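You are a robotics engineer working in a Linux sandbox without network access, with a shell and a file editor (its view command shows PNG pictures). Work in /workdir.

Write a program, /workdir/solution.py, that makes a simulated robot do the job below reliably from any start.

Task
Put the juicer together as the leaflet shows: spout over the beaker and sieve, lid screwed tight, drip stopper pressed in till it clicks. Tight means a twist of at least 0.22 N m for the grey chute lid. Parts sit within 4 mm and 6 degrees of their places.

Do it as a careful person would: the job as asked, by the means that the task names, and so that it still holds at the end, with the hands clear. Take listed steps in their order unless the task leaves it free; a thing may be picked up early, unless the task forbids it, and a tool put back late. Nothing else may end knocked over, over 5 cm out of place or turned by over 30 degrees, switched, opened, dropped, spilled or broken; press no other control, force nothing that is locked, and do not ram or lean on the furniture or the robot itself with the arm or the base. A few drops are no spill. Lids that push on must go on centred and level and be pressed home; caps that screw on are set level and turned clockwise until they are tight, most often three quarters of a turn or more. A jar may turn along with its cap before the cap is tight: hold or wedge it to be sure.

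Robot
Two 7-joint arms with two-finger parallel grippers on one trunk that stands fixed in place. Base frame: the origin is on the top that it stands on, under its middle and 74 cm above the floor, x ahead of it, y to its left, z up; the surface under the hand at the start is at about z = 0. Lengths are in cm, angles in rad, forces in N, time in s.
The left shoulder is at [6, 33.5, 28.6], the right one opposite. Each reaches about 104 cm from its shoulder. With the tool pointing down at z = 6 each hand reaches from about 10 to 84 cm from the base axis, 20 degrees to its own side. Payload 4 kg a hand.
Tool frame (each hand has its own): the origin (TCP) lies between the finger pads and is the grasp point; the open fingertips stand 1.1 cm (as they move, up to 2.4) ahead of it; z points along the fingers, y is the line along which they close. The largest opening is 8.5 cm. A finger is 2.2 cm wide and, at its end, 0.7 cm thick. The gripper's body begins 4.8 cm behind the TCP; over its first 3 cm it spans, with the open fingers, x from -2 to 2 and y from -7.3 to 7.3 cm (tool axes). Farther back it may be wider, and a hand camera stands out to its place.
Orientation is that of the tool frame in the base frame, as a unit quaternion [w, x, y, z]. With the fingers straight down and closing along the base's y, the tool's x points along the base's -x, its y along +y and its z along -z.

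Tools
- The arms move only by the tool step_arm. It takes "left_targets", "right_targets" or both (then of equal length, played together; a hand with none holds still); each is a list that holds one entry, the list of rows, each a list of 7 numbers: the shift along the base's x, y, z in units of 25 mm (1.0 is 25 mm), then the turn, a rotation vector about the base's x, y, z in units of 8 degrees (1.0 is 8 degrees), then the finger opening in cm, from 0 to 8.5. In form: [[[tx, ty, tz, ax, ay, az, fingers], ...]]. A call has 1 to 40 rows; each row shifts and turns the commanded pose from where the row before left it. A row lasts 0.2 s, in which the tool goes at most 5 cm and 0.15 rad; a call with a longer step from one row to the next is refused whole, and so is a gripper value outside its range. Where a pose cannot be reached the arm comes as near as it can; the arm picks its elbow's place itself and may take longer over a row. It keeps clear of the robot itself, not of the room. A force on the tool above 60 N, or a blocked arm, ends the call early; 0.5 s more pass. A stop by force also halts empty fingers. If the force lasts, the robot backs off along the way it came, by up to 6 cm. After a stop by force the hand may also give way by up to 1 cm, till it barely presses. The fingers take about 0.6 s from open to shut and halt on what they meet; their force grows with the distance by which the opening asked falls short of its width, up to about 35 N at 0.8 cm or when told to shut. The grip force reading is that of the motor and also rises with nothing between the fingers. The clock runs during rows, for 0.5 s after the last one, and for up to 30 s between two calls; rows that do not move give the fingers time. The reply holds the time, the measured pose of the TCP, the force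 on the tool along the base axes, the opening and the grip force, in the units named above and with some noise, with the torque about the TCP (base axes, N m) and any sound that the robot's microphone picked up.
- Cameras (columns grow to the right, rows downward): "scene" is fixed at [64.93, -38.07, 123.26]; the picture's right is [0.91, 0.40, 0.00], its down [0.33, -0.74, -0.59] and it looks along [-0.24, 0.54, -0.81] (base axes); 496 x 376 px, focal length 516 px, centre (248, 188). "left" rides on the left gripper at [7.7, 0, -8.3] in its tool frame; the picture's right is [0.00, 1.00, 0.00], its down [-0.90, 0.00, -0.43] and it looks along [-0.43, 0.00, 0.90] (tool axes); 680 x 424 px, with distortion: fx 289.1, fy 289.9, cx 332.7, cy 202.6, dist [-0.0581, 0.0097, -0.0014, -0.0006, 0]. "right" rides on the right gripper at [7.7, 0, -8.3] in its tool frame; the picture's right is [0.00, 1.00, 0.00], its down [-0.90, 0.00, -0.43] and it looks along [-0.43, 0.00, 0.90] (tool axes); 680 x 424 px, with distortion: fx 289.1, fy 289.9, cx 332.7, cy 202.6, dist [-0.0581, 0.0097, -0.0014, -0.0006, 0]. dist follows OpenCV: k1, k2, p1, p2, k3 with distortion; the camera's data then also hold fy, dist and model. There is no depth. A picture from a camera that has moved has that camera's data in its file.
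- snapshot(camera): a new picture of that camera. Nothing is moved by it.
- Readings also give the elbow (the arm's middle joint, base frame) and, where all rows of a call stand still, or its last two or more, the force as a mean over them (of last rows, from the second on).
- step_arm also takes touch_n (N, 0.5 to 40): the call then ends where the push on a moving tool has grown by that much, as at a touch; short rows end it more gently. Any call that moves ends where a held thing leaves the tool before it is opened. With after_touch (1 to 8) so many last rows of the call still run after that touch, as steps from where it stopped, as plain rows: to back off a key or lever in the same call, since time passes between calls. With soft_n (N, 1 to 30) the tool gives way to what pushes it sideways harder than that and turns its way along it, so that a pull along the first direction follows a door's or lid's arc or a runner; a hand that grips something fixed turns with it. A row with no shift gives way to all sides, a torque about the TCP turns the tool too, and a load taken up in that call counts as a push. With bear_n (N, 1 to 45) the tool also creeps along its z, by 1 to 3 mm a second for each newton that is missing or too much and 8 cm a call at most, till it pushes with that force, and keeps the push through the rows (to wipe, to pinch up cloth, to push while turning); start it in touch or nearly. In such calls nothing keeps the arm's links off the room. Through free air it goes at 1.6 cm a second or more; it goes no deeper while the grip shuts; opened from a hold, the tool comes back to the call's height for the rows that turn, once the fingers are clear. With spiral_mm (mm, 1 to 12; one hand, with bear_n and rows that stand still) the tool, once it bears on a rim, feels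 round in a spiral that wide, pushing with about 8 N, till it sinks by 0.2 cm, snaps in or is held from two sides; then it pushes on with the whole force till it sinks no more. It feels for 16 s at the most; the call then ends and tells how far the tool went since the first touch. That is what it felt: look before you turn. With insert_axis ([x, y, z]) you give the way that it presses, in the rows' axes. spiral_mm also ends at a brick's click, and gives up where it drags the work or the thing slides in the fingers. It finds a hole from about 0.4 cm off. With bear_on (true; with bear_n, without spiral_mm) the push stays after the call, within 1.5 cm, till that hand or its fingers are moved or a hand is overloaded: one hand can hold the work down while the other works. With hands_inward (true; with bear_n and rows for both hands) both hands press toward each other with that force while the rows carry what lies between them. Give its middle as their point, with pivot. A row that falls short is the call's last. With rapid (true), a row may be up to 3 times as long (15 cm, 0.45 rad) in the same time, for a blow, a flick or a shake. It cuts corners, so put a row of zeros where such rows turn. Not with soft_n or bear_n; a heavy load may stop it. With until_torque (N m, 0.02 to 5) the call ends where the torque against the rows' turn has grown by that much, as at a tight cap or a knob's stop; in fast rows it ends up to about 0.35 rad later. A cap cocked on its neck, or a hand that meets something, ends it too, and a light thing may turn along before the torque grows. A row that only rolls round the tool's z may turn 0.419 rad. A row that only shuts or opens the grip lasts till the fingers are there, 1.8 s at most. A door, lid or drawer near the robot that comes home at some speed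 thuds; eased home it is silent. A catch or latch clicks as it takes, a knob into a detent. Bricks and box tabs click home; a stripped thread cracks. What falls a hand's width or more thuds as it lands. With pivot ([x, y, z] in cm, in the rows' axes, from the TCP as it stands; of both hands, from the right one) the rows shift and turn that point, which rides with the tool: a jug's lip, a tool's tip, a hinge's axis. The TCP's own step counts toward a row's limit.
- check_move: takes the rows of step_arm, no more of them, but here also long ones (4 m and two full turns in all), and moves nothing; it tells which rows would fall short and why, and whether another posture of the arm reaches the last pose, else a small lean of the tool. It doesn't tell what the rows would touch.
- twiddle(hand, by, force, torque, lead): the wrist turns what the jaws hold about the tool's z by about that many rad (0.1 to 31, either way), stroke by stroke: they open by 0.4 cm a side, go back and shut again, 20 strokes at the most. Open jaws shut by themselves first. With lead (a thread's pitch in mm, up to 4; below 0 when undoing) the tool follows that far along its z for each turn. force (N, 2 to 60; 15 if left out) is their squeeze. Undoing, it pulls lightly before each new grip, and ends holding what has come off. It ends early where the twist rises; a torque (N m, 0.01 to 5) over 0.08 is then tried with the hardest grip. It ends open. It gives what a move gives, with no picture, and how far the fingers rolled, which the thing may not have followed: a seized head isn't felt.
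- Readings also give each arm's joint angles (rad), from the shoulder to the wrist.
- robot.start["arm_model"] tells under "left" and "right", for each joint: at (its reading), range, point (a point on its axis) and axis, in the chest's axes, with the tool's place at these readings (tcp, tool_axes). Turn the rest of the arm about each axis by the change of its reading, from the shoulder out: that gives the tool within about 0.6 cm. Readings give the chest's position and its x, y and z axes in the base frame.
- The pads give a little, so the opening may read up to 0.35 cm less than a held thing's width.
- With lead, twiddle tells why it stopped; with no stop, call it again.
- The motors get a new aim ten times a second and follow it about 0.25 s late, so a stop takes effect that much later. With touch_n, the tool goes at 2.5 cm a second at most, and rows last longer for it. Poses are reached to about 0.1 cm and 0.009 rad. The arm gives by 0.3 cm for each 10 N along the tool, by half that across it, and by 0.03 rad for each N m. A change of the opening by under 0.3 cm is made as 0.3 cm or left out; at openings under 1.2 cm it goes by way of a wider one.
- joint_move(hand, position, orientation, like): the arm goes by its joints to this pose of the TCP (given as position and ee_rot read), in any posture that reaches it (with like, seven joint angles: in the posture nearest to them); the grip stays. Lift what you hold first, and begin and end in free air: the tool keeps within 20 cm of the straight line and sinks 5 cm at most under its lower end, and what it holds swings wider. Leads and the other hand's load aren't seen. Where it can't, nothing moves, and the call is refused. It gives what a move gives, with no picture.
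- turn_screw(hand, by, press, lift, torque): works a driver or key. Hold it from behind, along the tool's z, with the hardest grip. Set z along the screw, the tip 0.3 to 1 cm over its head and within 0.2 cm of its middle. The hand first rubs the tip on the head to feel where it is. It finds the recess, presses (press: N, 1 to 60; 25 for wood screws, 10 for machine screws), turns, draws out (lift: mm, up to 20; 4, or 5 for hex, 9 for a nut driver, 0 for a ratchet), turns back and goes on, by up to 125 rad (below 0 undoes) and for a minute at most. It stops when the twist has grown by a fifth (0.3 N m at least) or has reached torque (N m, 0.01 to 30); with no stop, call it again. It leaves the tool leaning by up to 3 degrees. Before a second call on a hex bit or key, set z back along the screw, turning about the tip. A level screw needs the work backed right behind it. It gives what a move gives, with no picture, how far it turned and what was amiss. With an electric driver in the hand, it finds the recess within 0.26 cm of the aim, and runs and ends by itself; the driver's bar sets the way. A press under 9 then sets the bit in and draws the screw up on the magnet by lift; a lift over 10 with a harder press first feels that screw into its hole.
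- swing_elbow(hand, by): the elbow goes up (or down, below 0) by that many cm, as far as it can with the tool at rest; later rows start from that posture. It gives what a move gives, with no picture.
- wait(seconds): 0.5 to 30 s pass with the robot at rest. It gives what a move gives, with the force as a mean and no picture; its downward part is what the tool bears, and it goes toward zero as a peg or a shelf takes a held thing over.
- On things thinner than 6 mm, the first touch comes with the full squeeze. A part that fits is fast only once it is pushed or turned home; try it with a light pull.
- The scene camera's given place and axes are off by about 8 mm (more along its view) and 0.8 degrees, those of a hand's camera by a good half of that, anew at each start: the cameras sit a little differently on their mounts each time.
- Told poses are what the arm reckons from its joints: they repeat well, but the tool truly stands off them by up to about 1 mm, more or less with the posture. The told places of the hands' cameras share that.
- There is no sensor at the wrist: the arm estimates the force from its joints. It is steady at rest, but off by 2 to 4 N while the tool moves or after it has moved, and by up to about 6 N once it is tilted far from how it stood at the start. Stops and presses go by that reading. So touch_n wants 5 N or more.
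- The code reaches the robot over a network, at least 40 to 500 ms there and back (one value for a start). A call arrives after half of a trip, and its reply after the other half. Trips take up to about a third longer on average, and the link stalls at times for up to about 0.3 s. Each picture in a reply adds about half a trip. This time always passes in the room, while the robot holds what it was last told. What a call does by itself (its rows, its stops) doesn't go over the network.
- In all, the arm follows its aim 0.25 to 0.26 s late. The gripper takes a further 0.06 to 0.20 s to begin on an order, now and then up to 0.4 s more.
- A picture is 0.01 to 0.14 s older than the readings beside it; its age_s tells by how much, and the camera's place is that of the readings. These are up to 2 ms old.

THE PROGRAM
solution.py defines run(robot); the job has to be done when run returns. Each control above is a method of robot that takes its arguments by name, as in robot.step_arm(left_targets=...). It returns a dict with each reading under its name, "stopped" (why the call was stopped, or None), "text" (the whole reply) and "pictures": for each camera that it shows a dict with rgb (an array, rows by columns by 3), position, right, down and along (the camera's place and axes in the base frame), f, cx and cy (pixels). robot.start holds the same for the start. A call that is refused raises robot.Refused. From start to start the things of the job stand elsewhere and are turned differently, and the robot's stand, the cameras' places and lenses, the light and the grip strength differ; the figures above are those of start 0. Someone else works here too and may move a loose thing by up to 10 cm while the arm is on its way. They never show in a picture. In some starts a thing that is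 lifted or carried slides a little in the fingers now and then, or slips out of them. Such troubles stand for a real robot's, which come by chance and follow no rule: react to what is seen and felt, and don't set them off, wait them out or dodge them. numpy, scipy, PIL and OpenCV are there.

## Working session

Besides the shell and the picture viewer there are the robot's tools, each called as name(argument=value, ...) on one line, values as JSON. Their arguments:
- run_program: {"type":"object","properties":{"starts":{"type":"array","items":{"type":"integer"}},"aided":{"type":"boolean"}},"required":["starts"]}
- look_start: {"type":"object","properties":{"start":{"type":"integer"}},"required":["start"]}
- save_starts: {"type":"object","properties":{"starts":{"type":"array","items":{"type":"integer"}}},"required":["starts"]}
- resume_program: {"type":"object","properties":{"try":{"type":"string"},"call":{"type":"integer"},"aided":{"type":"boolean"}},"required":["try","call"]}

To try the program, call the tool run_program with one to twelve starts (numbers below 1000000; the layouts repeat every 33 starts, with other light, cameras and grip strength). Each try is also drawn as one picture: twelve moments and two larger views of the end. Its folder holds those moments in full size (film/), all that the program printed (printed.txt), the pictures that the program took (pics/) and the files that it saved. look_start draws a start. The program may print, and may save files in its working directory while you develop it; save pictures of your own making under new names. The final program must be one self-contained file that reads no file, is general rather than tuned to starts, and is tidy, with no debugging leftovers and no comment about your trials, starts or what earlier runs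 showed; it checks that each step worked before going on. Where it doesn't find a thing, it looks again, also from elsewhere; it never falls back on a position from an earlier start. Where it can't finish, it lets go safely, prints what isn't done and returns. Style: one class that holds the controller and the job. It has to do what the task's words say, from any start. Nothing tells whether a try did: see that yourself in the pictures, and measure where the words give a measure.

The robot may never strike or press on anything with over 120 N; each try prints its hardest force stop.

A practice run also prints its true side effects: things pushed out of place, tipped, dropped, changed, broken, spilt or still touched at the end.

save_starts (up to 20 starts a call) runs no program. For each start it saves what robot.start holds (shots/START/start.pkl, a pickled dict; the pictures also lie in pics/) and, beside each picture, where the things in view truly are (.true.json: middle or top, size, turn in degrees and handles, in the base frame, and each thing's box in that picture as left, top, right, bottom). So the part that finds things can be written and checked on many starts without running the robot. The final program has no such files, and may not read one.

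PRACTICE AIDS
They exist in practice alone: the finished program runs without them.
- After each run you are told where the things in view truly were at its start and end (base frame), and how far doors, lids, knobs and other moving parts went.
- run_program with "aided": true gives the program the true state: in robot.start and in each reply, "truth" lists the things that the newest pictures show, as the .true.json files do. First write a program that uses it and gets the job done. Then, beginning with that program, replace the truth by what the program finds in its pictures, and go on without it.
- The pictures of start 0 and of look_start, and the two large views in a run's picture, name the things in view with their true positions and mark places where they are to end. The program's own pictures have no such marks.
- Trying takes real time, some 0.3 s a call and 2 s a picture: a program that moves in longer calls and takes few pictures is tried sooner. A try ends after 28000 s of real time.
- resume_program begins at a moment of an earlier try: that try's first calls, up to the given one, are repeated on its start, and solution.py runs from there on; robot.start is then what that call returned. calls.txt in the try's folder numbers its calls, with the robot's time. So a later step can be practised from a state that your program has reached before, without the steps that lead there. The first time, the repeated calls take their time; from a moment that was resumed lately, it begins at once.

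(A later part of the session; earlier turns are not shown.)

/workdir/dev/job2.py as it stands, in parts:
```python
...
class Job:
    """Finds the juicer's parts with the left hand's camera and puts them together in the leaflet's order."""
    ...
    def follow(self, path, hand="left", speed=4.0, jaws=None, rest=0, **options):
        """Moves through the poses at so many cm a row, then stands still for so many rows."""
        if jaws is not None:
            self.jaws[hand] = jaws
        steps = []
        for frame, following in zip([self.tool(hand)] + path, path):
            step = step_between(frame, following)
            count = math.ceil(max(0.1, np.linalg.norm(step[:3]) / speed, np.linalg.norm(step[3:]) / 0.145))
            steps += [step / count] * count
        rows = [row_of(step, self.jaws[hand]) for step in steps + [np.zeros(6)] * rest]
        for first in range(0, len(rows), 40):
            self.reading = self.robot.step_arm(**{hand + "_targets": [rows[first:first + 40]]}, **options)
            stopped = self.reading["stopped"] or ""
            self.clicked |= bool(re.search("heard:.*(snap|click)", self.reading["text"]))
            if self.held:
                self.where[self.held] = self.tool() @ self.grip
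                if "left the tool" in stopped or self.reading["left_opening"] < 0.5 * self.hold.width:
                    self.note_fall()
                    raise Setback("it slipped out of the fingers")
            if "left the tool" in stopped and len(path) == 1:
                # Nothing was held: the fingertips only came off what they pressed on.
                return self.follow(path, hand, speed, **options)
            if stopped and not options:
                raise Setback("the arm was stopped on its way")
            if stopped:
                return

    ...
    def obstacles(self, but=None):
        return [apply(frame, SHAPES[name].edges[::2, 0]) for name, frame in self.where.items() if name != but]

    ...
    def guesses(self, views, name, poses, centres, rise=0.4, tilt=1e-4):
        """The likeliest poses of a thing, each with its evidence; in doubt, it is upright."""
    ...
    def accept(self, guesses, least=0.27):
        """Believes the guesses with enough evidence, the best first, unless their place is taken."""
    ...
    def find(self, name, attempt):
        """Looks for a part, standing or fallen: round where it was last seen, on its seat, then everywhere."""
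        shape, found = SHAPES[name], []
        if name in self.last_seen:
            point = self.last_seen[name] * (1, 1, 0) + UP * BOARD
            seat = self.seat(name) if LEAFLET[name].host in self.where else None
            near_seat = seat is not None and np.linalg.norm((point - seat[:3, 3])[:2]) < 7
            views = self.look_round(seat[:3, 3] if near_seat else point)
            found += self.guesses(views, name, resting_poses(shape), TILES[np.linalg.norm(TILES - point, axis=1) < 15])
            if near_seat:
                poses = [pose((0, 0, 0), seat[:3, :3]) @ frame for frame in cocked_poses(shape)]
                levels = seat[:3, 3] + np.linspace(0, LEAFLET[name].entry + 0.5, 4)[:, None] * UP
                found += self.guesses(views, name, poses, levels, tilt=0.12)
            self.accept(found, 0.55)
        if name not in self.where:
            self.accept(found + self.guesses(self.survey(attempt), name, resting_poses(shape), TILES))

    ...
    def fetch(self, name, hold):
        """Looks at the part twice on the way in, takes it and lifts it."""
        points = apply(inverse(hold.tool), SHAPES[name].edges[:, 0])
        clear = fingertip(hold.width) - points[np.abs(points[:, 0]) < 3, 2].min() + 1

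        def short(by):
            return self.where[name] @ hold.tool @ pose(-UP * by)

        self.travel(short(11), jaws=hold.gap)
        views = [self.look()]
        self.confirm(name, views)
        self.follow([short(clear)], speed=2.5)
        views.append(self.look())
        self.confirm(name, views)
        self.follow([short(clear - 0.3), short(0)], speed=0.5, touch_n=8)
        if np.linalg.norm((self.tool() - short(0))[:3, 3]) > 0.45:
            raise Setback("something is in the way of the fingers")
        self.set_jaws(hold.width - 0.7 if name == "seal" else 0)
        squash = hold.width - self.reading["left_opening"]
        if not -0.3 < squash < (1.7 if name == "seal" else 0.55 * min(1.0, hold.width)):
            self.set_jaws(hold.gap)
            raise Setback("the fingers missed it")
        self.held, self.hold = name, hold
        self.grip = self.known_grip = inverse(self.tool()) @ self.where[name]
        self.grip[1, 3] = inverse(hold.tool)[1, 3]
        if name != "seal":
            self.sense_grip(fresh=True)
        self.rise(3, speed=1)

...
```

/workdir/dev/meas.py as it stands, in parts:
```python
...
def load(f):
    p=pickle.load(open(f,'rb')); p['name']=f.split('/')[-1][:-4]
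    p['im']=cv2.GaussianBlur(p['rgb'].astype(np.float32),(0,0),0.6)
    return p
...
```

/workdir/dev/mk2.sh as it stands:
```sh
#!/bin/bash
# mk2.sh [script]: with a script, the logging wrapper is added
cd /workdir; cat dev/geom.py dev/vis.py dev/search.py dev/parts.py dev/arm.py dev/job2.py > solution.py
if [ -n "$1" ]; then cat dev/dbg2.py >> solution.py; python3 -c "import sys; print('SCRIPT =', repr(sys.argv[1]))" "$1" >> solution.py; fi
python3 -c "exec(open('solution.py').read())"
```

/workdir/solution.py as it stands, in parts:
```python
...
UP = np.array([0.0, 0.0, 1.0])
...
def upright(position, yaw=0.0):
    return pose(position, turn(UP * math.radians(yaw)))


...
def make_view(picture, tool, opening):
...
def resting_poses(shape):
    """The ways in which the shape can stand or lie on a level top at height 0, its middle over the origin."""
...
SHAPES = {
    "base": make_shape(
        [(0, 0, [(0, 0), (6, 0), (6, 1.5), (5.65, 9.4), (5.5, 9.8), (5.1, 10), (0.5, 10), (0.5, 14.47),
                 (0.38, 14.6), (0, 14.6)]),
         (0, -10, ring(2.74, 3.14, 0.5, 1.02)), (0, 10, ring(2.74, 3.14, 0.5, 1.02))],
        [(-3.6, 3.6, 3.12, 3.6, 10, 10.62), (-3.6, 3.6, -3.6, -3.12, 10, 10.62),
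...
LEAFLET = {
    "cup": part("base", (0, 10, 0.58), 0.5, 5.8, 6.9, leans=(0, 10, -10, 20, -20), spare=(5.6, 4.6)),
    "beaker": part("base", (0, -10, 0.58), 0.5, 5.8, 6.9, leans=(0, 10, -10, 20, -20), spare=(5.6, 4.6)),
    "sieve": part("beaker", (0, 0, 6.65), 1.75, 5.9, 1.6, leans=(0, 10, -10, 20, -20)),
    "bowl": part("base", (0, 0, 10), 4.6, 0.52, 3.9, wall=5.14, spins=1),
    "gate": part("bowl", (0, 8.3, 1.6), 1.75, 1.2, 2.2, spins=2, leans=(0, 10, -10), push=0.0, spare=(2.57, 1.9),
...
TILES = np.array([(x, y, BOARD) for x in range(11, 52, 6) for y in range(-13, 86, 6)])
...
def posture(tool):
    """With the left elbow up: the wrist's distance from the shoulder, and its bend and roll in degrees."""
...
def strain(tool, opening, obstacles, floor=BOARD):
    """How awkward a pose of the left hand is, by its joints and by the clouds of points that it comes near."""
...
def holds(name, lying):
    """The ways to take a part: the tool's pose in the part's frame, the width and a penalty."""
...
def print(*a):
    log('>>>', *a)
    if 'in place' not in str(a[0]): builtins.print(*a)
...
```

```bash
cd /workdir; awk 'NR>=436 && NR<=600' runs/024_start125/log.txt | grep -v "\] snap " | cut -c1-230
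```

```text
  [278] 620s l {'touch_n': 8} [29.76, -2.38, 9.5] yaw 135.2 tilt 0.2 F [0.9, 1.2, 1.6] g 2.2 0.0 j4 1.86 j6 0.85 j7 -0.80 el 14  
  [279] 622s l  [29.76, -2.36, 9.52] yaw 135.3 tilt 0.2 F [0.9, 1.3, 1.4] g 0.52 32.8 j4 1.86 j6 0.85 j7 -0.80 el 14  
   grip basket [-0.02  0.02  0.03] [ 0.2 -0.7  0.4]  above -11.16 true [0. 0. 0.] tilt 0 err [-0.11 -0.    0.01]
  [281] 623s l  [29.72, -2.3, 12.52] yaw 135.3 tilt 0.2 F [1.1, 0.7, -0.9] g 0.52 33.3 j4 1.83 j6 0.92 j7 -0.75 el 13  
  [282] 628s l  [23.39, 31.01, 28.64] yaw 179.8 tilt 0.7 F [0.6, 1.0, -0.7] g 0.52 32.2 j4 2.16 j6 1.30 j7 0.24 el -11  
   DROP basket [23.36 34.99 20.04] tilt 0 yaw 179
  [283] 629s l  [23.49, 31.03, 28.45] yaw -179.8 tilt 1.0 F [-0.4, 1.0, 1.2] g 1.59 0.1 j4 2.17 j6 1.29 j7 0.24 el -11  
>>> basket: dropped on purpose
  [284] 630s l  [23.49, 31.03, 28.44] yaw -179.8 tilt 1.0 F [-0.4, 0.9, 1.3] g 2.4 0.1 j4 2.17 j6 1.29 j7 0.24 el -11  
  [285] 632s l  [23.44, 31.0, 36.05] yaw -179.8 tilt 1.2 F [-0.1, 2.7, -1.2] g 2.4 0.1 j4 1.95 j6 1.55 j7 0.26 el -12  
  [286] 635s l  [25.76, 30.25, 30.8] yaw 114.7 tilt 0.2 F [1.1, 0.7, 2.4] g 8.53 0.0 j4 2.06 j6 1.34 j7 1.16 el -5  
  [288] 639s l  [28.16, 37.13, 30.85] yaw -155.2 tilt 0.3 F [0.0, -1.6, -0.2] g 8.53 0.0 j4 2.01 j6 1.32 j7 -0.12 el -4  
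  [290] 643s l  [21.23, 39.72, 30.88] yaw -65.0 tilt 0.4 F [2.3, 1.1, 0.1] g 8.53 0.0 j4 2.11 j6 1.39 j7 -1.24 el -11  
   guesses basket 5s 0.44 [24.7 27.   4.9] t79 | 0.42 [23.2 43.7  4.1] t79 | 0.35 [23.4 43.6  4.5] t82 | 0.32 [23.7 25.2  3.6] t173 TRUE@291 [23.6, 34.4, 16.9] yaw 137.0 tilt 0 z [13.4, 20.5]
   guesses basket 1s 0.43 [23.9 34.4 17.4] t15 | 0.42 [23.9 33.4 15.3] t3 | 0.42 [22.7 35.2 15.7] t18 | 0.39 [24.1 36.1 15.4] t26 TRUE@291 [23.6, 34.4, 16.9] yaw 137.0 tilt 0 z [13.4, 20.5]
  [292] 653s l  [39.91, 69.02, 32.86] yaw -134.9 tilt 9.9 F [0.2, -1.2, 0.4] g 8.53 0.0 j4 1.41 j6 1.24 j7 -0.12 el 5  
  [294] 657s l  [39.97, 38.94, 32.92] yaw -135.3 tilt 10.1 F [2.2, 1.6, 1.3] g 8.53 0.0 j4 1.80 j6 1.21 j7 -0.74 el 0  
  [296] 661s l  [39.96, 8.91, 32.96] yaw -135.2 tilt 10.1 F [1.1, 2.8, 1.2] g 8.53 0.0 j4 1.49 j6 1.46 j7 -1.82 el 9  
   guesses basket 13s 0.35 [24.9 44.4  4.5] t79 | 0.34 [24.3 43.   4.8] t81 | 0.32 [23.  43.1  4.5] t84 | 0.25 [23.8 43.7  3.9] t177 TRUE@297 [23.6, 34.4, 16.9] yaw 137.0 tilt 0 z [13.4, 20.5]
  [298] check_move every row is in reach
basket plan w 0.59 pen 0.06 take 0.07 [21.28 31.48 22.42] tilt 6 yaw 149 put 0.00 [30.   -2.7   9.43] tilt 20 yaw 135
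  [299] 679s l  [22.36, 31.26, 33.31] yaw 149.6 tilt 5.8 F [1.5, -0.7, 0.8] g 2.24 0.1 j4 1.99 j6 1.70 j7 -0.54 el 25  
   fit basket moved [0.08 0.06 0.03] [24.7  33.88 14.02] tilt 14 yaw 149 [0.47]
  [301] 681s l  [21.58, 31.1, 25.3] yaw 149.2 tilt 6.2 F [1.4, 0.9, 0.6] g 2.24 0.1 j4 2.22 j6 1.45 j7 -0.59 el 25  
   fit basket moved [ 0.18 -0.09  0.21] [24.88 33.8  14.23] tilt 16 yaw 149 [0.43 0.41]
>>> basket: it is no longer where it was
  [303] 682s l  [21.6, 31.09, 25.34] yaw 149.3 tilt 6.0 F [1.6, 0.8, 0.5] g 3.04 0.0 j4 2.22 j6 1.45 j7 -0.59 el 25  
  [304] 684s l  [21.64, 31.13, 33.35] yaw 149.3 tilt 6.0 F [-0.5, 0.0, -1.2] g 3.04 0.0 j4 2.00 j6 1.70 j7 -0.56 el 24  
  [305] 686s lswing_elbow {'by': 30} [21.64, 31.11, 33.31] yaw 149.3 tilt 6.0 F [-0.1, 1.6, -1.2] g 3.04 0.1 j4 2.00 j6 1.54 j7 0.08 el 8  
  [306] 692s l  [21.21, 39.61, 30.88] yaw -65.4 tilt 0.5 F [1.0, -0.5, 1.1] g 8.53 0.0 j4 2.10 j6 1.41 j7 -2.00 el 12  
  [308] 696s l  [28.3, 37.17, 30.87] yaw -155.0 tilt 0.1 F [-0.9, 1.8, 0.1] g 8.53 0.0 j4 1.99 j6 1.39 j7 -0.79 el 16  
  [310] 700s l  [25.62, 30.31, 30.9] yaw 114.7 tilt 0.5 F [-0.6, 1.8, 0.8] g 8.53 0.1 j4 2.05 j6 1.56 j7 0.07 el 25  
   guesses basket 5s 0.49 [24.6 26.7  4.5] t79 | 0.38 [23.4 43.4  4.5] t82 | 0.36 [23.2 43.8  4.1] t75 | 0.29 [23.8 25.1  4. ] t177 TRUE@311 [23.6, 34.4, 16.9] yaw 137.0 tilt 0 z [13.4, 20.5]
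   guesses basket 1s 0.43 [23.9 34.3 17.4] t14 | 0.42 [22.6 35.2 15.8] t18 | 0.41 [23.9 33.5 15.4] t3 | 0.39 [23.  32.6 15.7] t27 TRUE@311 [23.6, 34.4, 16.9] yaw 137.0 tilt 0 z [13.4, 20.5]
  [312] 709s lswing_elbow {'by': 30} [25.63, 30.29, 30.86] yaw 114.9 tilt 0.4 F [1.6, 0.8, 0.1] g 8.53 0.0 j4 2.05 j6 1.35 j7 0.72 el 9  
  [313] 713s l  [35.91, 61.1, 32.9] yaw 134.6 tilt 9.8 F [0.3, -1.2, 0.2] g 8.53 0.0 j4 1.49 j6 1.45 j7 1.18 el 16  
  [315] 717s l  [35.91, 30.98, 32.9] yaw 135.2 tilt 10.1 F [1.1, 1.4, 1.0] g 8.53 0.1 j4 1.88 j6 1.22 j7 0.64 el 8  
  [317] 720s l  [35.92, 1.02, 32.88] yaw 135.2 tilt 10.1 F [0.6, 1.5, -0.3] g 8.53 0.2 j4 1.58 j6 1.24 j7 0.32 el -10  
   guesses basket 18s 0.43 [24.4 26.4  4.2] t78 | 0.32 [23.9 44.2  5.2] t83 | 0.31 [24.6 44.8  5.4] t83 | 0.28 [23.4 44.   4.3] t175 TRUE@318 [23.6, 34.4, 16.9] yaw 137.0 tilt 0 z [13.4, 20.5]
  [319] check_move every row is in reach
basket plan w 0.59 pen 0.06 take 0.07 [21.3  31.41 22.4 ] tilt 6 yaw 149 put 0.00 [30.   -2.7   9.43] tilt 20 yaw 135
  [320] 743s l  [22.43, 31.0, 33.38] yaw 149.2 tilt 5.9 F [0.6, 0.5, 0.8] g 2.24 0.1 j4 1.98 j6 1.58 j7 -0.15 el 16  
   fit basket moved [ 0.   -0.07  0.05] [24.65 33.79 14.05] tilt 12 yaw 149 [0.42]
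>>> basket: it is no longer where it was
  [322] 745s l  [22.41, 31.01, 33.36] yaw 149.1 tilt 5.9 F [0.5, 0.5, 1.1] g 3.04 0.1 j4 1.98 j6 1.58 j7 -0.15 el 16  
  [323] 746s l  [22.41, 31.05, 36.01] yaw 149.1 tilt 5.9 F [-0.2, 1.5, 0.0] g 3.04 0.0 j4 1.91 j6 1.67 j7 -0.16 el 16  
  [324] 752s l  [21.28, 39.64, 30.86] yaw -65.0 tilt 0.4 F [0.3, 1.2, 1.7] g 8.48 0.0 j4 2.10 j6 1.40 j7 -2.00 el 12  
  [326] 756s l  [28.25, 37.18, 30.84] yaw -155.5 tilt 0.3 F [0.4, 1.5, 1.7] g 8.48 0.2 j4 2.00 j6 1.39 j7 -0.79 el 16  
  [328] 760s l  [25.64, 30.15, 30.87] yaw 115.0 tilt 0.4 F [1.4, 2.1, 0.8] g 8.48 0.1 j4 2.05 j6 1.55 j7 0.06 el 25  
   guesses basket 5s 0.45 [24.6 26.6  4.5] t79 | 0.38 [23.2 43.6  4.2] t78 | 0.36 [23.4 43.5  4.7] t81 | 0.26 [22.8 44.1  4.6] t177 TRUE@329 [23.6, 34.4, 16.9] yaw 137.0 tilt 0 z [13.4, 20.5]
   guesses basket 1s 0.43 [23.7 32.8 15.7] t18 | 0.43 [23.9 34.3 17.4] t15 | 0.39 [23.1 35.2 15.3] t5 | 0.39 [25.  35.2 15.6] t26 TRUE@329 [23.6, 34.4, 16.9] yaw 137.0 tilt 0 z [13.4, 20.5]
  [330] 768s lswing_elbow {'by': 30} [25.65, 30.15, 30.86] yaw 115.1 tilt 0.4 F [0.3, 1.1, 0.7] g 8.48 0.1 j4 2.06 j6 1.35 j7 0.70 el 9  
  [331] 772s l  [29.02, 65.11, 33.28] yaw 180.0 tilt 16.0 F [1.8, 1.9, 1.0] g 8.48 0.2 j4 1.67 j6 1.20 j7 0.84 el 11  
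  [333] 776s l  [29.2, 34.97, 33.34] yaw 179.9 tilt 16.0 F [0.7, 3.3, 0.5] g 8.48 0.1 j4 2.09 j6 1.19 j7 -0.23 el 10  
  [335] 780s l  [29.15, 4.92, 33.36] yaw 179.9 tilt 15.9 F [2.2, 2.0, 0.5] g 8.48 0.1 j4 1.78 j6 1.19 j7 -1.07 el -2  
   guesses basket 16s 0.32 [24.6 44.2  4.8] t80 | 0.28 [23.5 44.   3.6] t178 | 0.25 [23.9 26.7  4.1] t178 | 0.07 [19.9 31.5  6. ] t83 TRUE@336 [23.6, 34.4, 16.9] yaw 137.0 tilt 0 z [13.4, 20.5]
  [337] check_move every row is in reach
basket plan w 0.59 pen 0.06 take 0.91 [27.48 33.71 20.71] tilt 37 yaw -107 put 0.00 [30.   -2.7   9.43] tilt 20 yaw 135
  [338] 802s l  [28.26, 40.39, 29.48] yaw -106.6 tilt 37.0 F [0.8, 1.3, -1.0] g 2.16 0.0 j4 1.87 j6 1.85 j7 0.15 el -17  
   fit basket moved [-0.12  0.46  0.29] [23.64 32.16 12.64] tilt 20 yaw -106 [0.46]
>>> basket: it is no longer where it was
  [340] 803s l  [28.28, 40.37, 29.47] yaw -106.7 tilt 37.1 F [0.9, 1.3, -1.1] g 2.96 0.0 j4 1.87 j6 1.85 j7 0.15 el -16  
  [341] 805s l  [28.19, 40.36, 35.97] yaw -106.7 tilt 36.9 F [-1.1, 1.8, -2.7] g 2.96 0.1 j4 1.72 j6 2.01 j7 0.04 el -15  
  [342] 808s l  [21.37, 39.67, 30.83] yaw -65.3 tilt 0.1 F [1.8, 0.7, 0.9] g 8.53 0.1 j4 2.10 j6 1.67 j7 -0.42 el -29  
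  [344] 812s lswing_elbow {'by': 30} [21.37, 39.68, 30.86] yaw -65.3 tilt 0.1 F [0.6, 0.8, -0.1] g 8.53 0.0 j4 2.11 j6 1.38 j7 -1.30 el -9  
  [345] 815s l  [28.22, 37.15, 30.82] yaw -155.0 tilt 0.3 F [-1.7, 2.0, 0.4] g 8.53 0.1 j4 2.01 j6 1.31 j7 -0.15 el -3  
  [347] 819s l  [25.61, 30.2, 30.84] yaw 114.6 tilt 0.1 F [1.2, 1.1, -1.2] g 8.53 0.1 j4 2.06 j6 1.33 j7 1.13 el -4  
   guesses basket 4s 0.50 [24.6 26.7  4.7] t78 | 0.34 [23.6 44.5  3.7] t177 | 0.34 [24.1 26.5  4.2] t0 | 0.33 [23.4 43.4  4.5] t82 TRUE@348 [23.6, 34.4, 16.9] yaw 137.0 tilt 0 z [13.4, 20.5]
   guesses basket 1s 0.43 [23.  35.3 15.6] t17 | 0.42 [23.9 34.3 17.4] t14 | 0.41 [23.7 32.8 15.6] t18 | 0.38 [22.7 34.6 17.4] t27 TRUE@348 [23.6, 34.4, 16.9] yaw 137.0 tilt 0 z [13.4, 20.5]
  [349] 830s l  [39.92, 69.03, 32.92] yaw -134.6 tilt 10.0 F [1.7, 1.3, 0.5] g 8.53 0.0 j4 1.42 j6 1.24 j7 0.09 el -1  
  [351] 834s l  [39.93, 38.93, 32.94] yaw -135.2 tilt 10.1 F [1.8, 3.1, -0.7] g 8.53 0.1 j4 1.81 j6 1.21 j7 -0.75 el 0  
  [353] 837s l  [39.91, 8.9, 32.93] yaw -135.1 tilt 9.9 F [-0.5, 2.7, 1.0] g 8.53 0.1 j4 1.51 j6 1.40 j7 -1.66 el 3  
   guesses basket 14s 0.48 [25.2 43.5  4.9] t68 | 0.34 [24.2 43.   4.5] t80 | 0.31 [23.1 43.   4.6] t83 | 0.27 [23.9 43.7  4.2] t177 TRUE@354 [23.6, 34.4, 16.9] yaw 137.0 tilt 0 z [13.4, 20.5]
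  [355] check_move every row is in reach
basket plan w 0.59 pen 0.02 take 1.07 [24.85 38.04 21.05] tilt 10 yaw 164 put 0.00 [35.1   3.39  9.49] tilt 10 yaw 135
  [356] 856s l  [25.2, 36.31, 31.87] yaw 164.1 tilt 10.0 F [0.5, 0.2, 0.3] g 2.16 0.1 j4 2.04 j6 1.39 j7 0.20 el -2  
   fit basket moved [0.24 0.37 0.04] [22.54 36.41 12.25] tilt 17 yaw -15 [0.52]
  [358] 858s l  [24.79, 37.49, 23.69] yaw 164.3 tilt 12.0 F [0.4, 0.5, -0.1] g 2.16 0.2 j4 2.30 j6 1.06 j7 0.10 el -1  
   fit basket moved [ 0.05 -0.01 -0.19] [22.58 36.4  12.06] tilt 19 yaw -15 [0.47 0.48]
  [360] 860s l {'touch_n': 8} [25.15, 38.04, 20.91] yaw 164.2 tilt 12.1 F [0.5, -1.2, 2.0] g 2.16 0.0 j4 2.34 j6 0.97 j7 0.09 el -1  
  [361] 862s l  [25.07, 37.94, 21.1] yaw 163.9 tilt 11.3 F [-1.2, -0.9, 7.0] g 0.72 34.2 j4 2.33 j6 0.98 j7 0.12 el -1  
   grip basket [-0.01 -0.07  0.02] [ 0.1 -0.1  0.3]  above -0.05 true [0. 0. 0.] tilt 4 err [-0.69  0.77 -1.57]
  [363] 863s l  [25.13, 38.03, 23.96] yaw 164.2 tilt 12.1 F [1.3, -0.5, -1.3] g 0.52 32.9 j4 2.26 j6 1.09 j7 0.13 el -1  
  [364] 868s l  [35.11, 3.48, 12.6] yaw 135.3 tilt 10.2 F [1.2, 1.9, 1.6] g 0.52 32.8 j4 2.05 j6 0.52 j7 -0.26 el 5  
   grip basket [-0.03  0.06  1.1 ] [0.3 0.2 2.5] SLID above -9.24 true [ 0.05 -0.26  0.45] tilt 14 err [-0.34  0.2  -2.47] MOVED
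  [366] 872s l {'touch_n': 6} [35.01, 3.89, 10.09] yaw 137.2 tilt 10.3 F [0.1, 2.4, 1.2] g 0.52 32.7 j4 2.09 j6 0.44 j7 -0.29 el 5  
  [367] 873s l  [35.05, 3.89, 10.1] yaw 137.2 tilt 10.3 F [0.0, 2.2, 1.4] g 1.4 0.9 j4 2.09 j6 0.44 j7 -0.29 el 5  
  [368] 874s l  [35.02, 3.95, 17.16] yaw 137.1 tilt 10.3 F [-0.2, 0.2, -1.5] g 1.4 0.1 j4 2.00 j6 0.67 j7 -0.20 el 5  
basket plan w 0.59 pen 0.00 take 0.00 [29.67 -2.37  9.51] tilt 0 yaw 135 put 7.30 [23.42 31.01 20.63] tilt 0 yaw 179
  [369] 876s l  [29.63, -2.45, 20.48] yaw 134.8 tilt 0.3 F [0.0, 2.2, 0.2] g 2.2 0.1 j4 1.72 j6 1.05 j7 -0.39 el 6  
   fit basket moved [ 0.22  0.2  -0.01] [32.69  0.62  0.89] tilt 0 yaw 135 [0.24]
>>> basket: it is no longer where it was
  [371] 878s l  [29.66, -2.41, 20.48] yaw 134.8 tilt 0.1 F [0.1, 2.2, 0.4] g 3.0 0.1 j4 1.72 j6 1.05 j7 -0.39 el 6  
  [372] 879s l  [29.69, -2.46, 28.54] yaw 134.8 tilt 0.0 F [-0.6, 0.8, -0.6] g 3.0 0.1 j4 1.55 j6 1.28 j7 -0.34 el 5  
  [373] 884s l  [35.2, 4.91, 19.61] yaw -121.1 tilt 0.3 F [1.6, 1.0, 2.2] g 8.53 0.1 j4 1.81 j6 0.97 j7 -1.80 el 1  
  [375] 888s l  [36.88, -2.23, 19.72] yaw 148.6 tilt 0.2 F [1.0, 1.3, 0.2] g 8.53 0.2 j4 1.59 j6 1.09 j7 -0.51 el 6  
  [377] 892s l  [29.72, -4.09, 19.78] yaw 58.8 tilt 0.3 F [1.8, 2.0, 0.4] g 8.53 0.0 j4 1.67 j6 1.12 j7 0.68 el 12  
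   guesses basket 5s 0.77 [33.5 -0.1  4.4] t0 | 0.29 [33.3 -0.3  4.6] t78 | 0.28 [33.4  1.7  4.7] t77 | 0.26 [32.   0.5  4.7] t79 TRUE@378 [33.6, 0.0, 4.4] yaw 112.0 tilt 0 z [0.9, 7.9]
basket plan w 0.59 pen 0.00 take 0.00 [30.73 -2.85  9.42] tilt 0 yaw 135 put 7.30 [23.42 31.01 20.63] tilt 0 yaw 179
  [379] 900s l  [30.81, -2.79, 20.4] yaw 135.2 tilt 0.2 F [0.2, 1.0, 0.3] g 2.16 0.0 j4 1.69 j6 1.06 j7 -0.41 el 7  
   fit basket moved [-0.   -0.03  0.02] [33.52 -0.08  0.92] tilt 0 yaw 135 [0.71]
  [381] 902s l  [30.64, -2.91, 11.35] yaw 134.5 tilt 0.2 F [-0.1, 1.3, 2.4] g 2.16 0.1 j4 1.82 j6 0.81 j7 -0.48 el 7  
   fit basket moved [0.02 0.02 0.04] [33.54 -0.06  0.94] tilt 0 yaw 135 [0.68 0.63]
  [383] 904s l {'touch_n': 8} [30.81, -2.89, 9.51] yaw 135.3 tilt 0.3 F [-0.2, 1.1, 2.6] g 2.16 0.1 j4 1.83 j6 0.78 j7 -0.52 el 8  
  [384] 905s l  [30.8, -2.9, 9.52] yaw 135.3 tilt 0.3 F [-0.5, 1.6, 2.5] g 0.52 33.3 j4 1.83 j6 0.78 j7 -0.52 el 8  
   grip basket [-0.02  0.    0.02] [ 0.2 -0.7  0.3]  above -11.15 true [0. 0. 0.] tilt 0 err [-0.06 -0.02  0.02]
  [386] 907s l  [30.81, -2.86, 12.51] yaw 135.3 tilt 0.3 F [-0.8, 1.8, -1.6] g 0.52 33.2 j4 1.80 j6 0.85 j7 -0.49 el 8  
  [387] 911s l  [23.34, 31.01, 27.58] yaw 180.0 tilt 0.5 F [0.2, 0.9, 0.8] g 0.52 32.8 j4 2.20 j6 1.23 j7 -0.04 el -3  
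   grip basket [ 0.02 -0.02 -0.02] [-0.  -0.1  0.3]  above 6.93 true [ 0.05  0.05 -0.04] tilt 1 err [-0.06  0.01  0.01]
   fit bowl moved [ 0.11 -0.02  0.  ] [23.57 34.95 10.9 ] tilt 0 yaw -1 [0.57]
  [389] 918s l {'touch_n': 7} [23.65, 30.91, 20.68] yaw -179.5 tilt 0.8 F [-0.5, 0.2, 1.8] g 0.52 32.8 j4 2.38 j6 0.94 j7 -0.06 el -2  stopped in row 26 (left hand): the force on the tool changed by as much as was asked; the comma
   grip basket [-0.01 -0.08 -0.12] [ 0.6 -0.4  0.3]  above 0.10 true [ 0.04  0.01 -0.07] tilt 1 err [-0.07  0.03  0.08]
  [391] 920s l  [23.66, 30.91, 20.67] yaw -179.5 tilt 0.7 F [0.1, 0.3, 1.1] g 1.4 0.0 j4 2.38 j6 0.94 j7 -0.06 el -2  
  [392] 921s l  [23.59, 30.92, 27.72] yaw -179.5 tilt 0.9 F [1.2, 1.0, -1.4] g 1.4 0.0 j4 2.20 j6 1.23 j7 -0.04 el -3  
   fit basket moved [-0.06 -0.01  0.06] [23.56 34.94 12.14] tilt 1 yaw 179 [0.77]
   fit basket moved [-0.05 -0.03 -0.03] [23.57 34.93 12.15] tilt 1 yaw 179 [0.78]
   RESULT basket True [ 0.09 -0.03  0.06] tilt 1 yaw -180 TRUE@393 [23.7, 34.9, 15.6] yaw 156.0 tilt 0 z [12.1, 19.1]
>>> basket: in place
auger plan w 1.6 pen 0.00 take 0.00 [32.47 10.45  7.53] tilt 0 yaw 150 put 0.54 [23.46 34.97 19.91] tilt 0 yaw -166
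  [394] 926s l  [32.53, 10.4, 18.47] yaw 149.6 tilt 0.4 F [0.3, 1.2, -1.1] g 3.2 0.1 j4 1.99 j6 0.90 j7 -0.35 el 5  
   fit auger moved [0.03 0.01 0.02] [32.49 10.46  0.92] tilt 0 yaw 150 [0.82]
```

```bash
cd /workdir; awk 'NR>=90 && NR<=125' runs/024_start127/log.txt | cut -c1-330; tail -15 runs/024_start127/log.txt; ls runs/024_start127
```

```text
  [55] snap left
   grip beaker [ 0.02 -0.01 -0.03] [ 0.2 -0.  -0.1]  above -0.51 true [0. 0. 0.] tilt 0 err [0.06 0.01 0.13]
  [56] 141s l  [34.35, 20.25, 12.88] yaw 165.1 tilt 10.1 F [0.8, -0.2, -1.1] g 5.6 36.5 j4 2.03 j6 0.93 j7 0.25 el -9  
  [57] 143s l  [23.53, 25.01, 22.39] yaw 119.8 tilt 10.0 F [-0.3, -2.2, -0.4] g 5.6 36.9 j4 2.20 j6 1.12 j7 0.51 el -1  
   DROP beaker [23.46 25.03 13.52] tilt 0 yaw 120
  [58] 144s l  [23.54, 24.97, 19.32] yaw 120.4 tilt 10.1 F [-0.6, 1.1, -1.4] g 6.87 0.1 j4 2.27 j6 1.00 j7 0.55 el -3 ['heard: thud'] 
>>> beaker: dropped on purpose
  [59] 145s l  [23.55, 24.96, 19.33] yaw 120.5 tilt 10.1 F [-0.2, 1.2, -0.9] g 7.68 0.0 j4 2.27 j6 1.00 j7 0.54 el -3  
  [60] 146s l  [23.56, 24.94, 27.3] yaw 120.4 tilt 10.0 F [2.0, 1.9, -1.8] g 7.68 0.1 j4 2.09 j6 1.31 j7 0.46 el 0  
  [61] 149s l  [22.96, 19.75, 20.33] yaw 84.3 tilt 0.1 F [-0.3, -0.2, -0.1] g 8.53 0.1 j4 2.29 j6 0.91 j7 1.03 el -0  
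  [62] snap left
  [63] 152s l  [28.68, 24.47, 20.33] yaw 174.0 tilt 0.3 F [0.9, 0.7, -0.6] g 8.53 0.1 j4 2.23 j6 0.91 j7 -0.16 el -2  
  [64] snap left
  [65] 156s l  [24.04, 30.18, 20.35] yaw -95.9 tilt 0.5 F [-2.3, 2.0, -1.0] g 8.53 0.1 j4 2.37 j6 0.93 j7 -1.78 el 4  
  [66] snap left
   guesses beaker 2s 0.85 [18.1 19.4  3.6] t88 | 0.61 [18.  19.4  3.7] t94 | 0.57 [19.4 19.3  3.5] t88 | 0.43 [19.3 19.3  3.6] t96 TRUE@66 [18.1, 19.4, 3.6] yaw -91.0 tilt 88 z [-0.1, 7.3]
   guesses beaker 1s 0.21 [20.9 21.9  5.4] t28 | 0.18 [23.3 22.4  6. ] t32 | 0.16 [23.8 23.7  6.2] t26 | 0.07 [23.4 25.4  5.7] t8 TRUE@66 [18.1, 19.4, 3.6] yaw -91.0 tilt 88 z [-0.1, 7.3]
>>> beaker: the hand cannot get at it
  [67] 160s l  [24.05, 30.16, 20.36] yaw -95.9 tilt 0.5 F [-2.3, 1.9, -0.9] g 8.53 0.0 j4 2.37 j6 0.93 j7 -1.78 el 4  
  [68] 162s l  [24.08, 30.17, 28.34] yaw -95.9 tilt 0.6 F [-1.0, 1.3, -1.3] g 8.53 0.0 j4 2.15 j6 1.26 j7 -1.89 el 8  
  [69] 164s l  [20.64, 23.92, 19.66] yaw -119.7 tilt 0.3 F [-0.4, 0.8, -0.4] g 8.53 0.0 j4 2.40 j6 0.91 j7 -1.68 el 2  
  [70] snap left
  [71] 167s l  [22.62, 16.75, 19.67] yaw 150.3 tilt 0.2 F [-0.2, -1.7, -1.0] g 8.53 0.1 j4 2.27 j6 0.88 j7 -0.18 el -2  
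  [72] snap left
  [73] 171s l  [16.87, 17.34, 25.24] yaw 60.7 tilt 11.9 F [-0.3, 0.1, -1.0] g 8.53 0.1 j4 2.27 j6 1.07 j7 0.99 el 15  
  [74] snap left
   guesses beaker 2s 0.85 [18.1 19.4  3.6] t89 | 0.62 [18.  19.3  3.8] t93 | 0.50 [19.9 19.3  3.5] t87 | 0.40 [19.7 19.3  3.7] t94 TRUE@74 [18.1, 19.4, 3.6] yaw -91.0 tilt 88 z [-0.1, 7.3]
>>> beaker: the hand cannot get at it
  [75] 174s l  [16.89, 17.34, 25.24] yaw 60.8 tilt 11.9 F [-0.4, 0.1, -1.0] g 8.53 0.1 j4 2.27 j6 1.07 j7 0.99 el 15  
  [76] 175s l  [16.87, 17.41, 33.22] yaw 60.8 tilt 11.9 F [-0.4, 1.6, -3.2] g 8.53 0.1 j4 2.04 j6 1.36 j7 0.92 el 17  
  [77] 177s l  [16.9, 17.32, 25.26] yaw 60.5 tilt 12.2 F [-1.1, 0.0, -1.1] g 8.53 0.1 j4 2.26 j6 1.07 j7 1.00 el 15  
  [78] snap left
  [79] 180s l  [22.66, 16.83, 19.71] yaw 150.5 tilt 0.3 F [1.1, 0.1, -0.1] g 8.53 0.0 j4 2.27 j6 0.88 j7 -0.19 el -2  
  [80] snap left
  [81] 184s l  [20.55, 23.94, 19.69] yaw -119.3 tilt 0.3 F [1.3, 0.2, -0.8] g 8.53 0.1 j4 2.40 j6 0.91 j7 -1.75 el 3  
  [82] snap left
>>> Not done: beaker, sieve, bowl, gate, stopper, seal, wiper, basket, auger, lid, hopper, pusher
END 
  cup TRUE@103 [23.4, 44.9, 5.7] yaw 105.0 tilt 0 z [1.5, 9.9] 
  beaker TRUE@103 [18.1, 19.4, 3.6] yaw -91.0 tilt 88 z [-0.1, 7.3] 
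  sieve TRUE@103 [41.0, 26.5, 2.4] yaw 90.0 tilt 0 z [0.9, 3.8] 
  bowl TRUE@103 [20.0, 6.6, 3.9] yaw 90.0 tilt 0 z [0.9, 6.9] 
  gate TRUE@103 [41.0, 45.3, 2.7] yaw 90.0 tilt 0 z [0.9, 4.5] 
  stopper TRUE@103 [41.0, 39.5, 2.4] yaw 90.0 tilt 0 z [1.2, 3.6] 
  seal TRUE@103 [41.0, 33.5, 1.6] yaw 90.0 tilt 0 z [0.9, 2.2] 
  wiper TRUE@103 [33.0, 70.5, 3.9] yaw 90.0 tilt 0 z [0.9, 6.9] 
  basket TRUE@103 [32.5, 0.5, 4.4] yaw 90.0 tilt 0 z [0.9, 7.9] 
  auger TRUE@103 [32.5, 10.5, 3.8] yaw 90.0 tilt 0 z [0.9, 6.7] 
  lid TRUE@103 [20.7, 57.8, 4.9] yaw 90.0 tilt 0 z [0.9, 8.9] 
  hopper TRUE@103 [33.9, 58.3, 3.0] yaw 90.0 tilt 0 z [0.9, 5.1] 
  pusher TRUE@103 [21.5, 69.5, 5.3] yaw 90.0 tilt 0 z [0.9, 9.7]
calls.txt
film
film.png
log.txt
pics
printed.txt
solution.py
v003.pkl
v005.pkl
v007.pkl
v009.pkl
v012.pkl
v015.pkl
v017.pkl
v019.pkl
v021.pkl
v023.pkl
v026.pkl
v030.pkl
v032.pkl
v035.pkl
v037.pkl
v039.pkl
v043.pkl
v045.pkl
v047.pkl
v050.pkl
v052.pkl
v055.pkl
v062.pkl
v064.pkl
v066.pkl
v070.pkl
v072.pkl
v074.pkl
v078.pkl
v080.pkl
v082.pkl
v086.pkl
v088.pkl
v090.pkl
v095.pkl
v097.pkl
v099.pkl
```

```bash
cd /workdir; python3 - <<'E'
import re
p='dev/job2.py'; s=open(p).read()
s=s.replace('hold.width - 0.7 if name == "seal"','hold.width - 0.4 if name == "seal"')
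s=s.replace('''            if "left the tool" in stopped and len(path) == 1:
''','''            if "left the tool" in stopped and len(path) <= 1:
''')
s=s.replace('np.linspace(0, LEAFLET[name].entry + 0.5, 4)[:, None] * UP','np.arange(0, LEAFLET[name].entry + 1, 0.7)[:, None] * UP')
open(p,'w').write(s)
E
dev/mk2.sh "job.run()"
cat > /tmp/t1.py <<'E'
import pickle,sys
exec(open('/workdir/solution.py').read())
st=pickle.load(open('/workdir/runs/024_start127/v070.pkl','rb'))['state']
st2=pickle.load(open('/workdir/runs/024_start127/v066.pkl','rb'))
class R: start={}
j=Job(R); vars(j).update(st)
def loadv(f):
    p=pickle.load(open(f,'rb')); p['rgb']=cv2.imdecode(p['rgb'],1); return make_view(p,p['tool'],p['opening'])
views=[loadv('/workdir/runs/024_start127/v%03d.pkl'%n) for n in (62,64,66)]
pt=np.array([18,19.4,.9])
G=j.guesses(views,'beaker',resting_poses(SHAPES['beaker']),TILES[np.linalg.norm(TILES-pt,axis=1)<7])
j.accept(G,.55); F=j.where['beaker']; print(F)
others=j.obstacles('beaker')
res=[]
for hold in holds('beaker',True):
    for yaw in range(0,360,15):
        t=F@upright((0,0,0),yaw)@hold.tool
        if abs(t[2,1])<.4 and t[2,2]<-.3:
            res.append((strain(t,hold.gap,others,0),strain(t,hold.gap,[],0),hold.penalty,hold.width,posture(t),t[:3,3].round(1),t[:3,2].round(2),t[:3,0].round(2)))
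res.sort(key=lambda r:r[0])
for r in res[:12]: print(r)
E
python3 /tmp/t1.py; grep -n "fell short" -B6 runs/024_start126/log.txt | cut -c1-220 | head -40
```

```text
[[-0.029 -0.021 -0.999 22.262]
 [ 0.001 -1.     0.021 19.281]
 [-1.     0.     0.029  3.502]
 [ 0.     0.     0.     1.   ]]
(np.float64(919.0912351111443), np.float64(913.7993404698626), 1.8656250000000003, 5.6, (np.float64(22.395727677672483), 24.13997096019809, 63.31598156739446), array([16.6, 19. ,  5.1]), array([ 0.32,  0.24, -0.92]), array([ 0.95, -0.11,  0.3 ]))
(np.float64(975.8090494022204), np.float64(975.7794274780102), 1.8656250000000003, 5.8, (np.float64(22.388499800678503), 24.27096851829507, 60.90586710533668), array([14.3, 19.1,  5.2]), array([ 0.32,  0.24, -0.92]), array([ 0.95, -0.11,  0.3 ]))
(np.float64(1114.3586080024163), np.float64(1114.351059614009), 1.315625, 5.8, (np.float64(22.336704570809466), 23.926104599544264, 59.93246647273604), array([13.8, 19.1,  5. ]), array([ 0.32,  0.24, -0.92]), array([ 0.95, -0.11,  0.3 ]))
(np.float64(1128.8510843582364), np.float64(1127.8654683486), 1.315625, 5.6, (np.float64(22.2906851316983), 23.778984866545038, 62.205874588512785), array([16.1, 19.1,  5. ]), array([ 0.32,  0.24, -0.92]), array([ 0.95, -0.11,  0.3 ]))
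(np.float64(1227.187510902106), np.float64(1227.1832111260749), 1.6625000000000003, 5.8, (np.float64(22.319790808241933), 28.9827940411786, 40.62922757291906), array([14.1, 19.1,  5.2]), array([ 0.48,  0.21, -0.85]), array([ 0.88, -0.15,  0.46]))
(np.float64(1245.3189213610392), np.float64(1245.3180327441048), 1.1125, 5.8, (np.float64(22.363250993413182), 28.569795901906943, 39.87098743466839), array([13.6, 19.2,  4.9]), array([ 0.48,  0.21, -0.85]), array([ 0.88, -0.15,  0.46]))
(np.float64(1260.0122916730531), np.float64(1260.0106731298279), 1.8656250000000003, 5.8, (np.float64(22.29835910649614), 23.5846987305912, 58.99300790394048), array([13.3, 19.2,  4.8]), array([ 0.32,  0.24, -0.92]), array([ 0.95, -0.11,  0.3 ]))
(np.float64(1312.8895693865147), np.float64(1312.8893825016523), 1.6625000000000003, 5.8, (np.float64(22.420123288356606), 28.16320608856804, 39.15783218890854), array([13.1, 19.2,  4.7]), array([ 0.48,  0.21, -0.85]), array([ 0.88, -0.15,  0.46]))
(np.float64(1360.203303997941), np.float64(1359.9283763262606), 1.8656250000000003, 5.6, (np.float64(22.19877629664677), 23.416166039922395, 61.12704558318586), array([15.6, 19.1,  4.8]), array([ 0.32,  0.24, -0.92]), array([ 0.95, -0.11,  0.3 ]))
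(np.float64(1749.8063752048479), np.float64(1749.7988268163815), 0.765625, 5.8, (np.float64(22.089822738831874), 22.742120081865494, 58.64674575998242), array([14. , 19.3,  4.5]), array([ 0.32,  0.24, -0.92]), array([ 0.95, -0.11,  0.3 ]))
(np.float64(1782.9190770573719), np.float64(1781.2761489100224), 0.765625, 5.6, (np.float64(22.061773867340992), 22.768786614832923, 60.75070156414664), array([16.3, 19.2,  4.5]), array([ 0.32,  0.24, -0.92]), array([ 0.95, -0.11,  0.3 ]))
(np.float64(1798.786241583051), np.float64(1798.7853355450918), 0.5625, 5.8, (np.float64(22.116209820297627), 27.6146145470273, 38.40426980066205), array([13.9, 19.3,  4.4]), array([ 0.48,  0.21, -0.85]), array([ 0.88, -0.15,  0.46]))
164-  [104] snap left
165-  [105] 244s lswing_elbow {'by': 30} [29.18, 10.18, 19.68] yaw 151.9 tilt 0.2 F [-1.1, 0.9, 1.1] g 8.53 0.1 j4 2.04 j6 0.92 j7 -0.07 el -5  
166-  [106] 248s l  [27.02, 17.26, 19.68] yaw -118.2 tilt 0.3 F [-0.6, -1.1, 0.9] g 8.53 0.1 j4 2.20 j6 0.89 j7 -1.52 el -4  
167-  [107] snap left
168-   guesses bowl 22s 0.69 [24.6 12.8  4.3] t0 | 0.42 [24.6 12.5  3.7] t0 | 0.34 [24.6 12.9  3.6] t178 | 0.22 [25.9 14.4  3.7] t178 TRUE@107 [24.6, 12.8, 3.9] yaw 93.0 tilt 0 z [0.9, 6.9]
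169-  [108] 275s l  [32.56, 62.41, 33.35] yaw -174.9 tilt 14.8 F [-1.0, 0.5, 0.7] g 8.53 0.1 j4 1.69 j6 1.45 j7 1.51 el -17  
170:>>> beaker: the arm fell short
--
290-  [203] 538s l  [46.25, 17.0, 19.63] yaw 175.2 tilt 0.3 F [-0.8, 0.1, 0.4] g 8.53 0.0 j4 1.71 j6 1.05 j7 0.01 el -8  
291-  [204] snap left
292-  [205] 542s l  [40.66, 12.18, 19.74] yaw 85.5 tilt 0.3 F [0.3, 1.7, 1.8] g 8.53 0.0 j4 1.80 j6 1.01 j7 1.40 el -7  
293-  [206] snap left
294-   guesses beaker 0s  TRUE@206 [41.2, 17.5, 5.1] yaw -4.0 tilt 0 z [0.9, 9.3]
295-  [207] 547s l  [44.41, 62.52, 32.87] yaw -150.3 tilt 8.8 F [-0.4, 0.1, 0.8] g 8.53 0.1 j4 1.40 j6 1.65 j7 0.90 el -21  
296:>>> beaker: the arm fell short
--
304-  [215] snap left
305-  [216] 565s l  [41.52, 22.56, 19.65] yaw -94.6 tilt 0.3 F [-1.1, -1.5, 0.7] g 8.53 0.1 j4 1.89 j6 1.22 j7 -1.00 el -21  
306-  [217] snap left
307-   guesses beaker 0s  TRUE@217 [41.2, 17.5, 5.1] yaw -4.0 tilt 0 z [0.9, 9.3]
308-  [218] 568s lswing_elbow {'by': 30} [41.53, 22.56, 19.66] yaw -94.2 tilt 0.2 F [-0.1, 0.9, 2.2] g 8.53 0.1 j4 1.90 j6 0.98 j7 -1.49 el -7  
309-  [219] 573s l  [39.73, 58.53, 32.98] yaw 148.8 tilt 8.8 F [-0.1, -0.1, 2.7] g 8.53 0.1 j4 1.50 j6 1.73 j7 2.02 el -21  
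310:>>> beaker: the arm fell short
--
318-  [227] snap left
319-  [228] 592s l  [41.46, 22.53, 19.7] yaw -94.3 tilt 0.0 F [1.9, 0.2, 1.3] g 8.53 0.0 j4 1.89 j6 1.19 j7 -1.03 el -20  
320-  [229] snap left
321-   guesses beaker 0s  TRUE@229 [41.2, 17.5, 5.1] yaw -4.0 tilt 0 z [0.9, 9.3]
322-  [230] 595s lswing_elbow {'by': 30} [41.47, 22.58, 19.68] yaw -94.5 tilt 0.0 F [-0.5, 1.0, -0.7] g 8.53 0.0 j4 1.90 j6 0.98 j7 -1.46 el -8  
323-  [231] 599s l  [33.98, 63.11, 33.07] yaw -167.9 tilt 13.9 F [1.1, 1.8, 1.8] g 8.53 0.0 j4 1.67 j6 1.45 j7 1.37 el -18  
324:>>> beaker: the arm fell short
```

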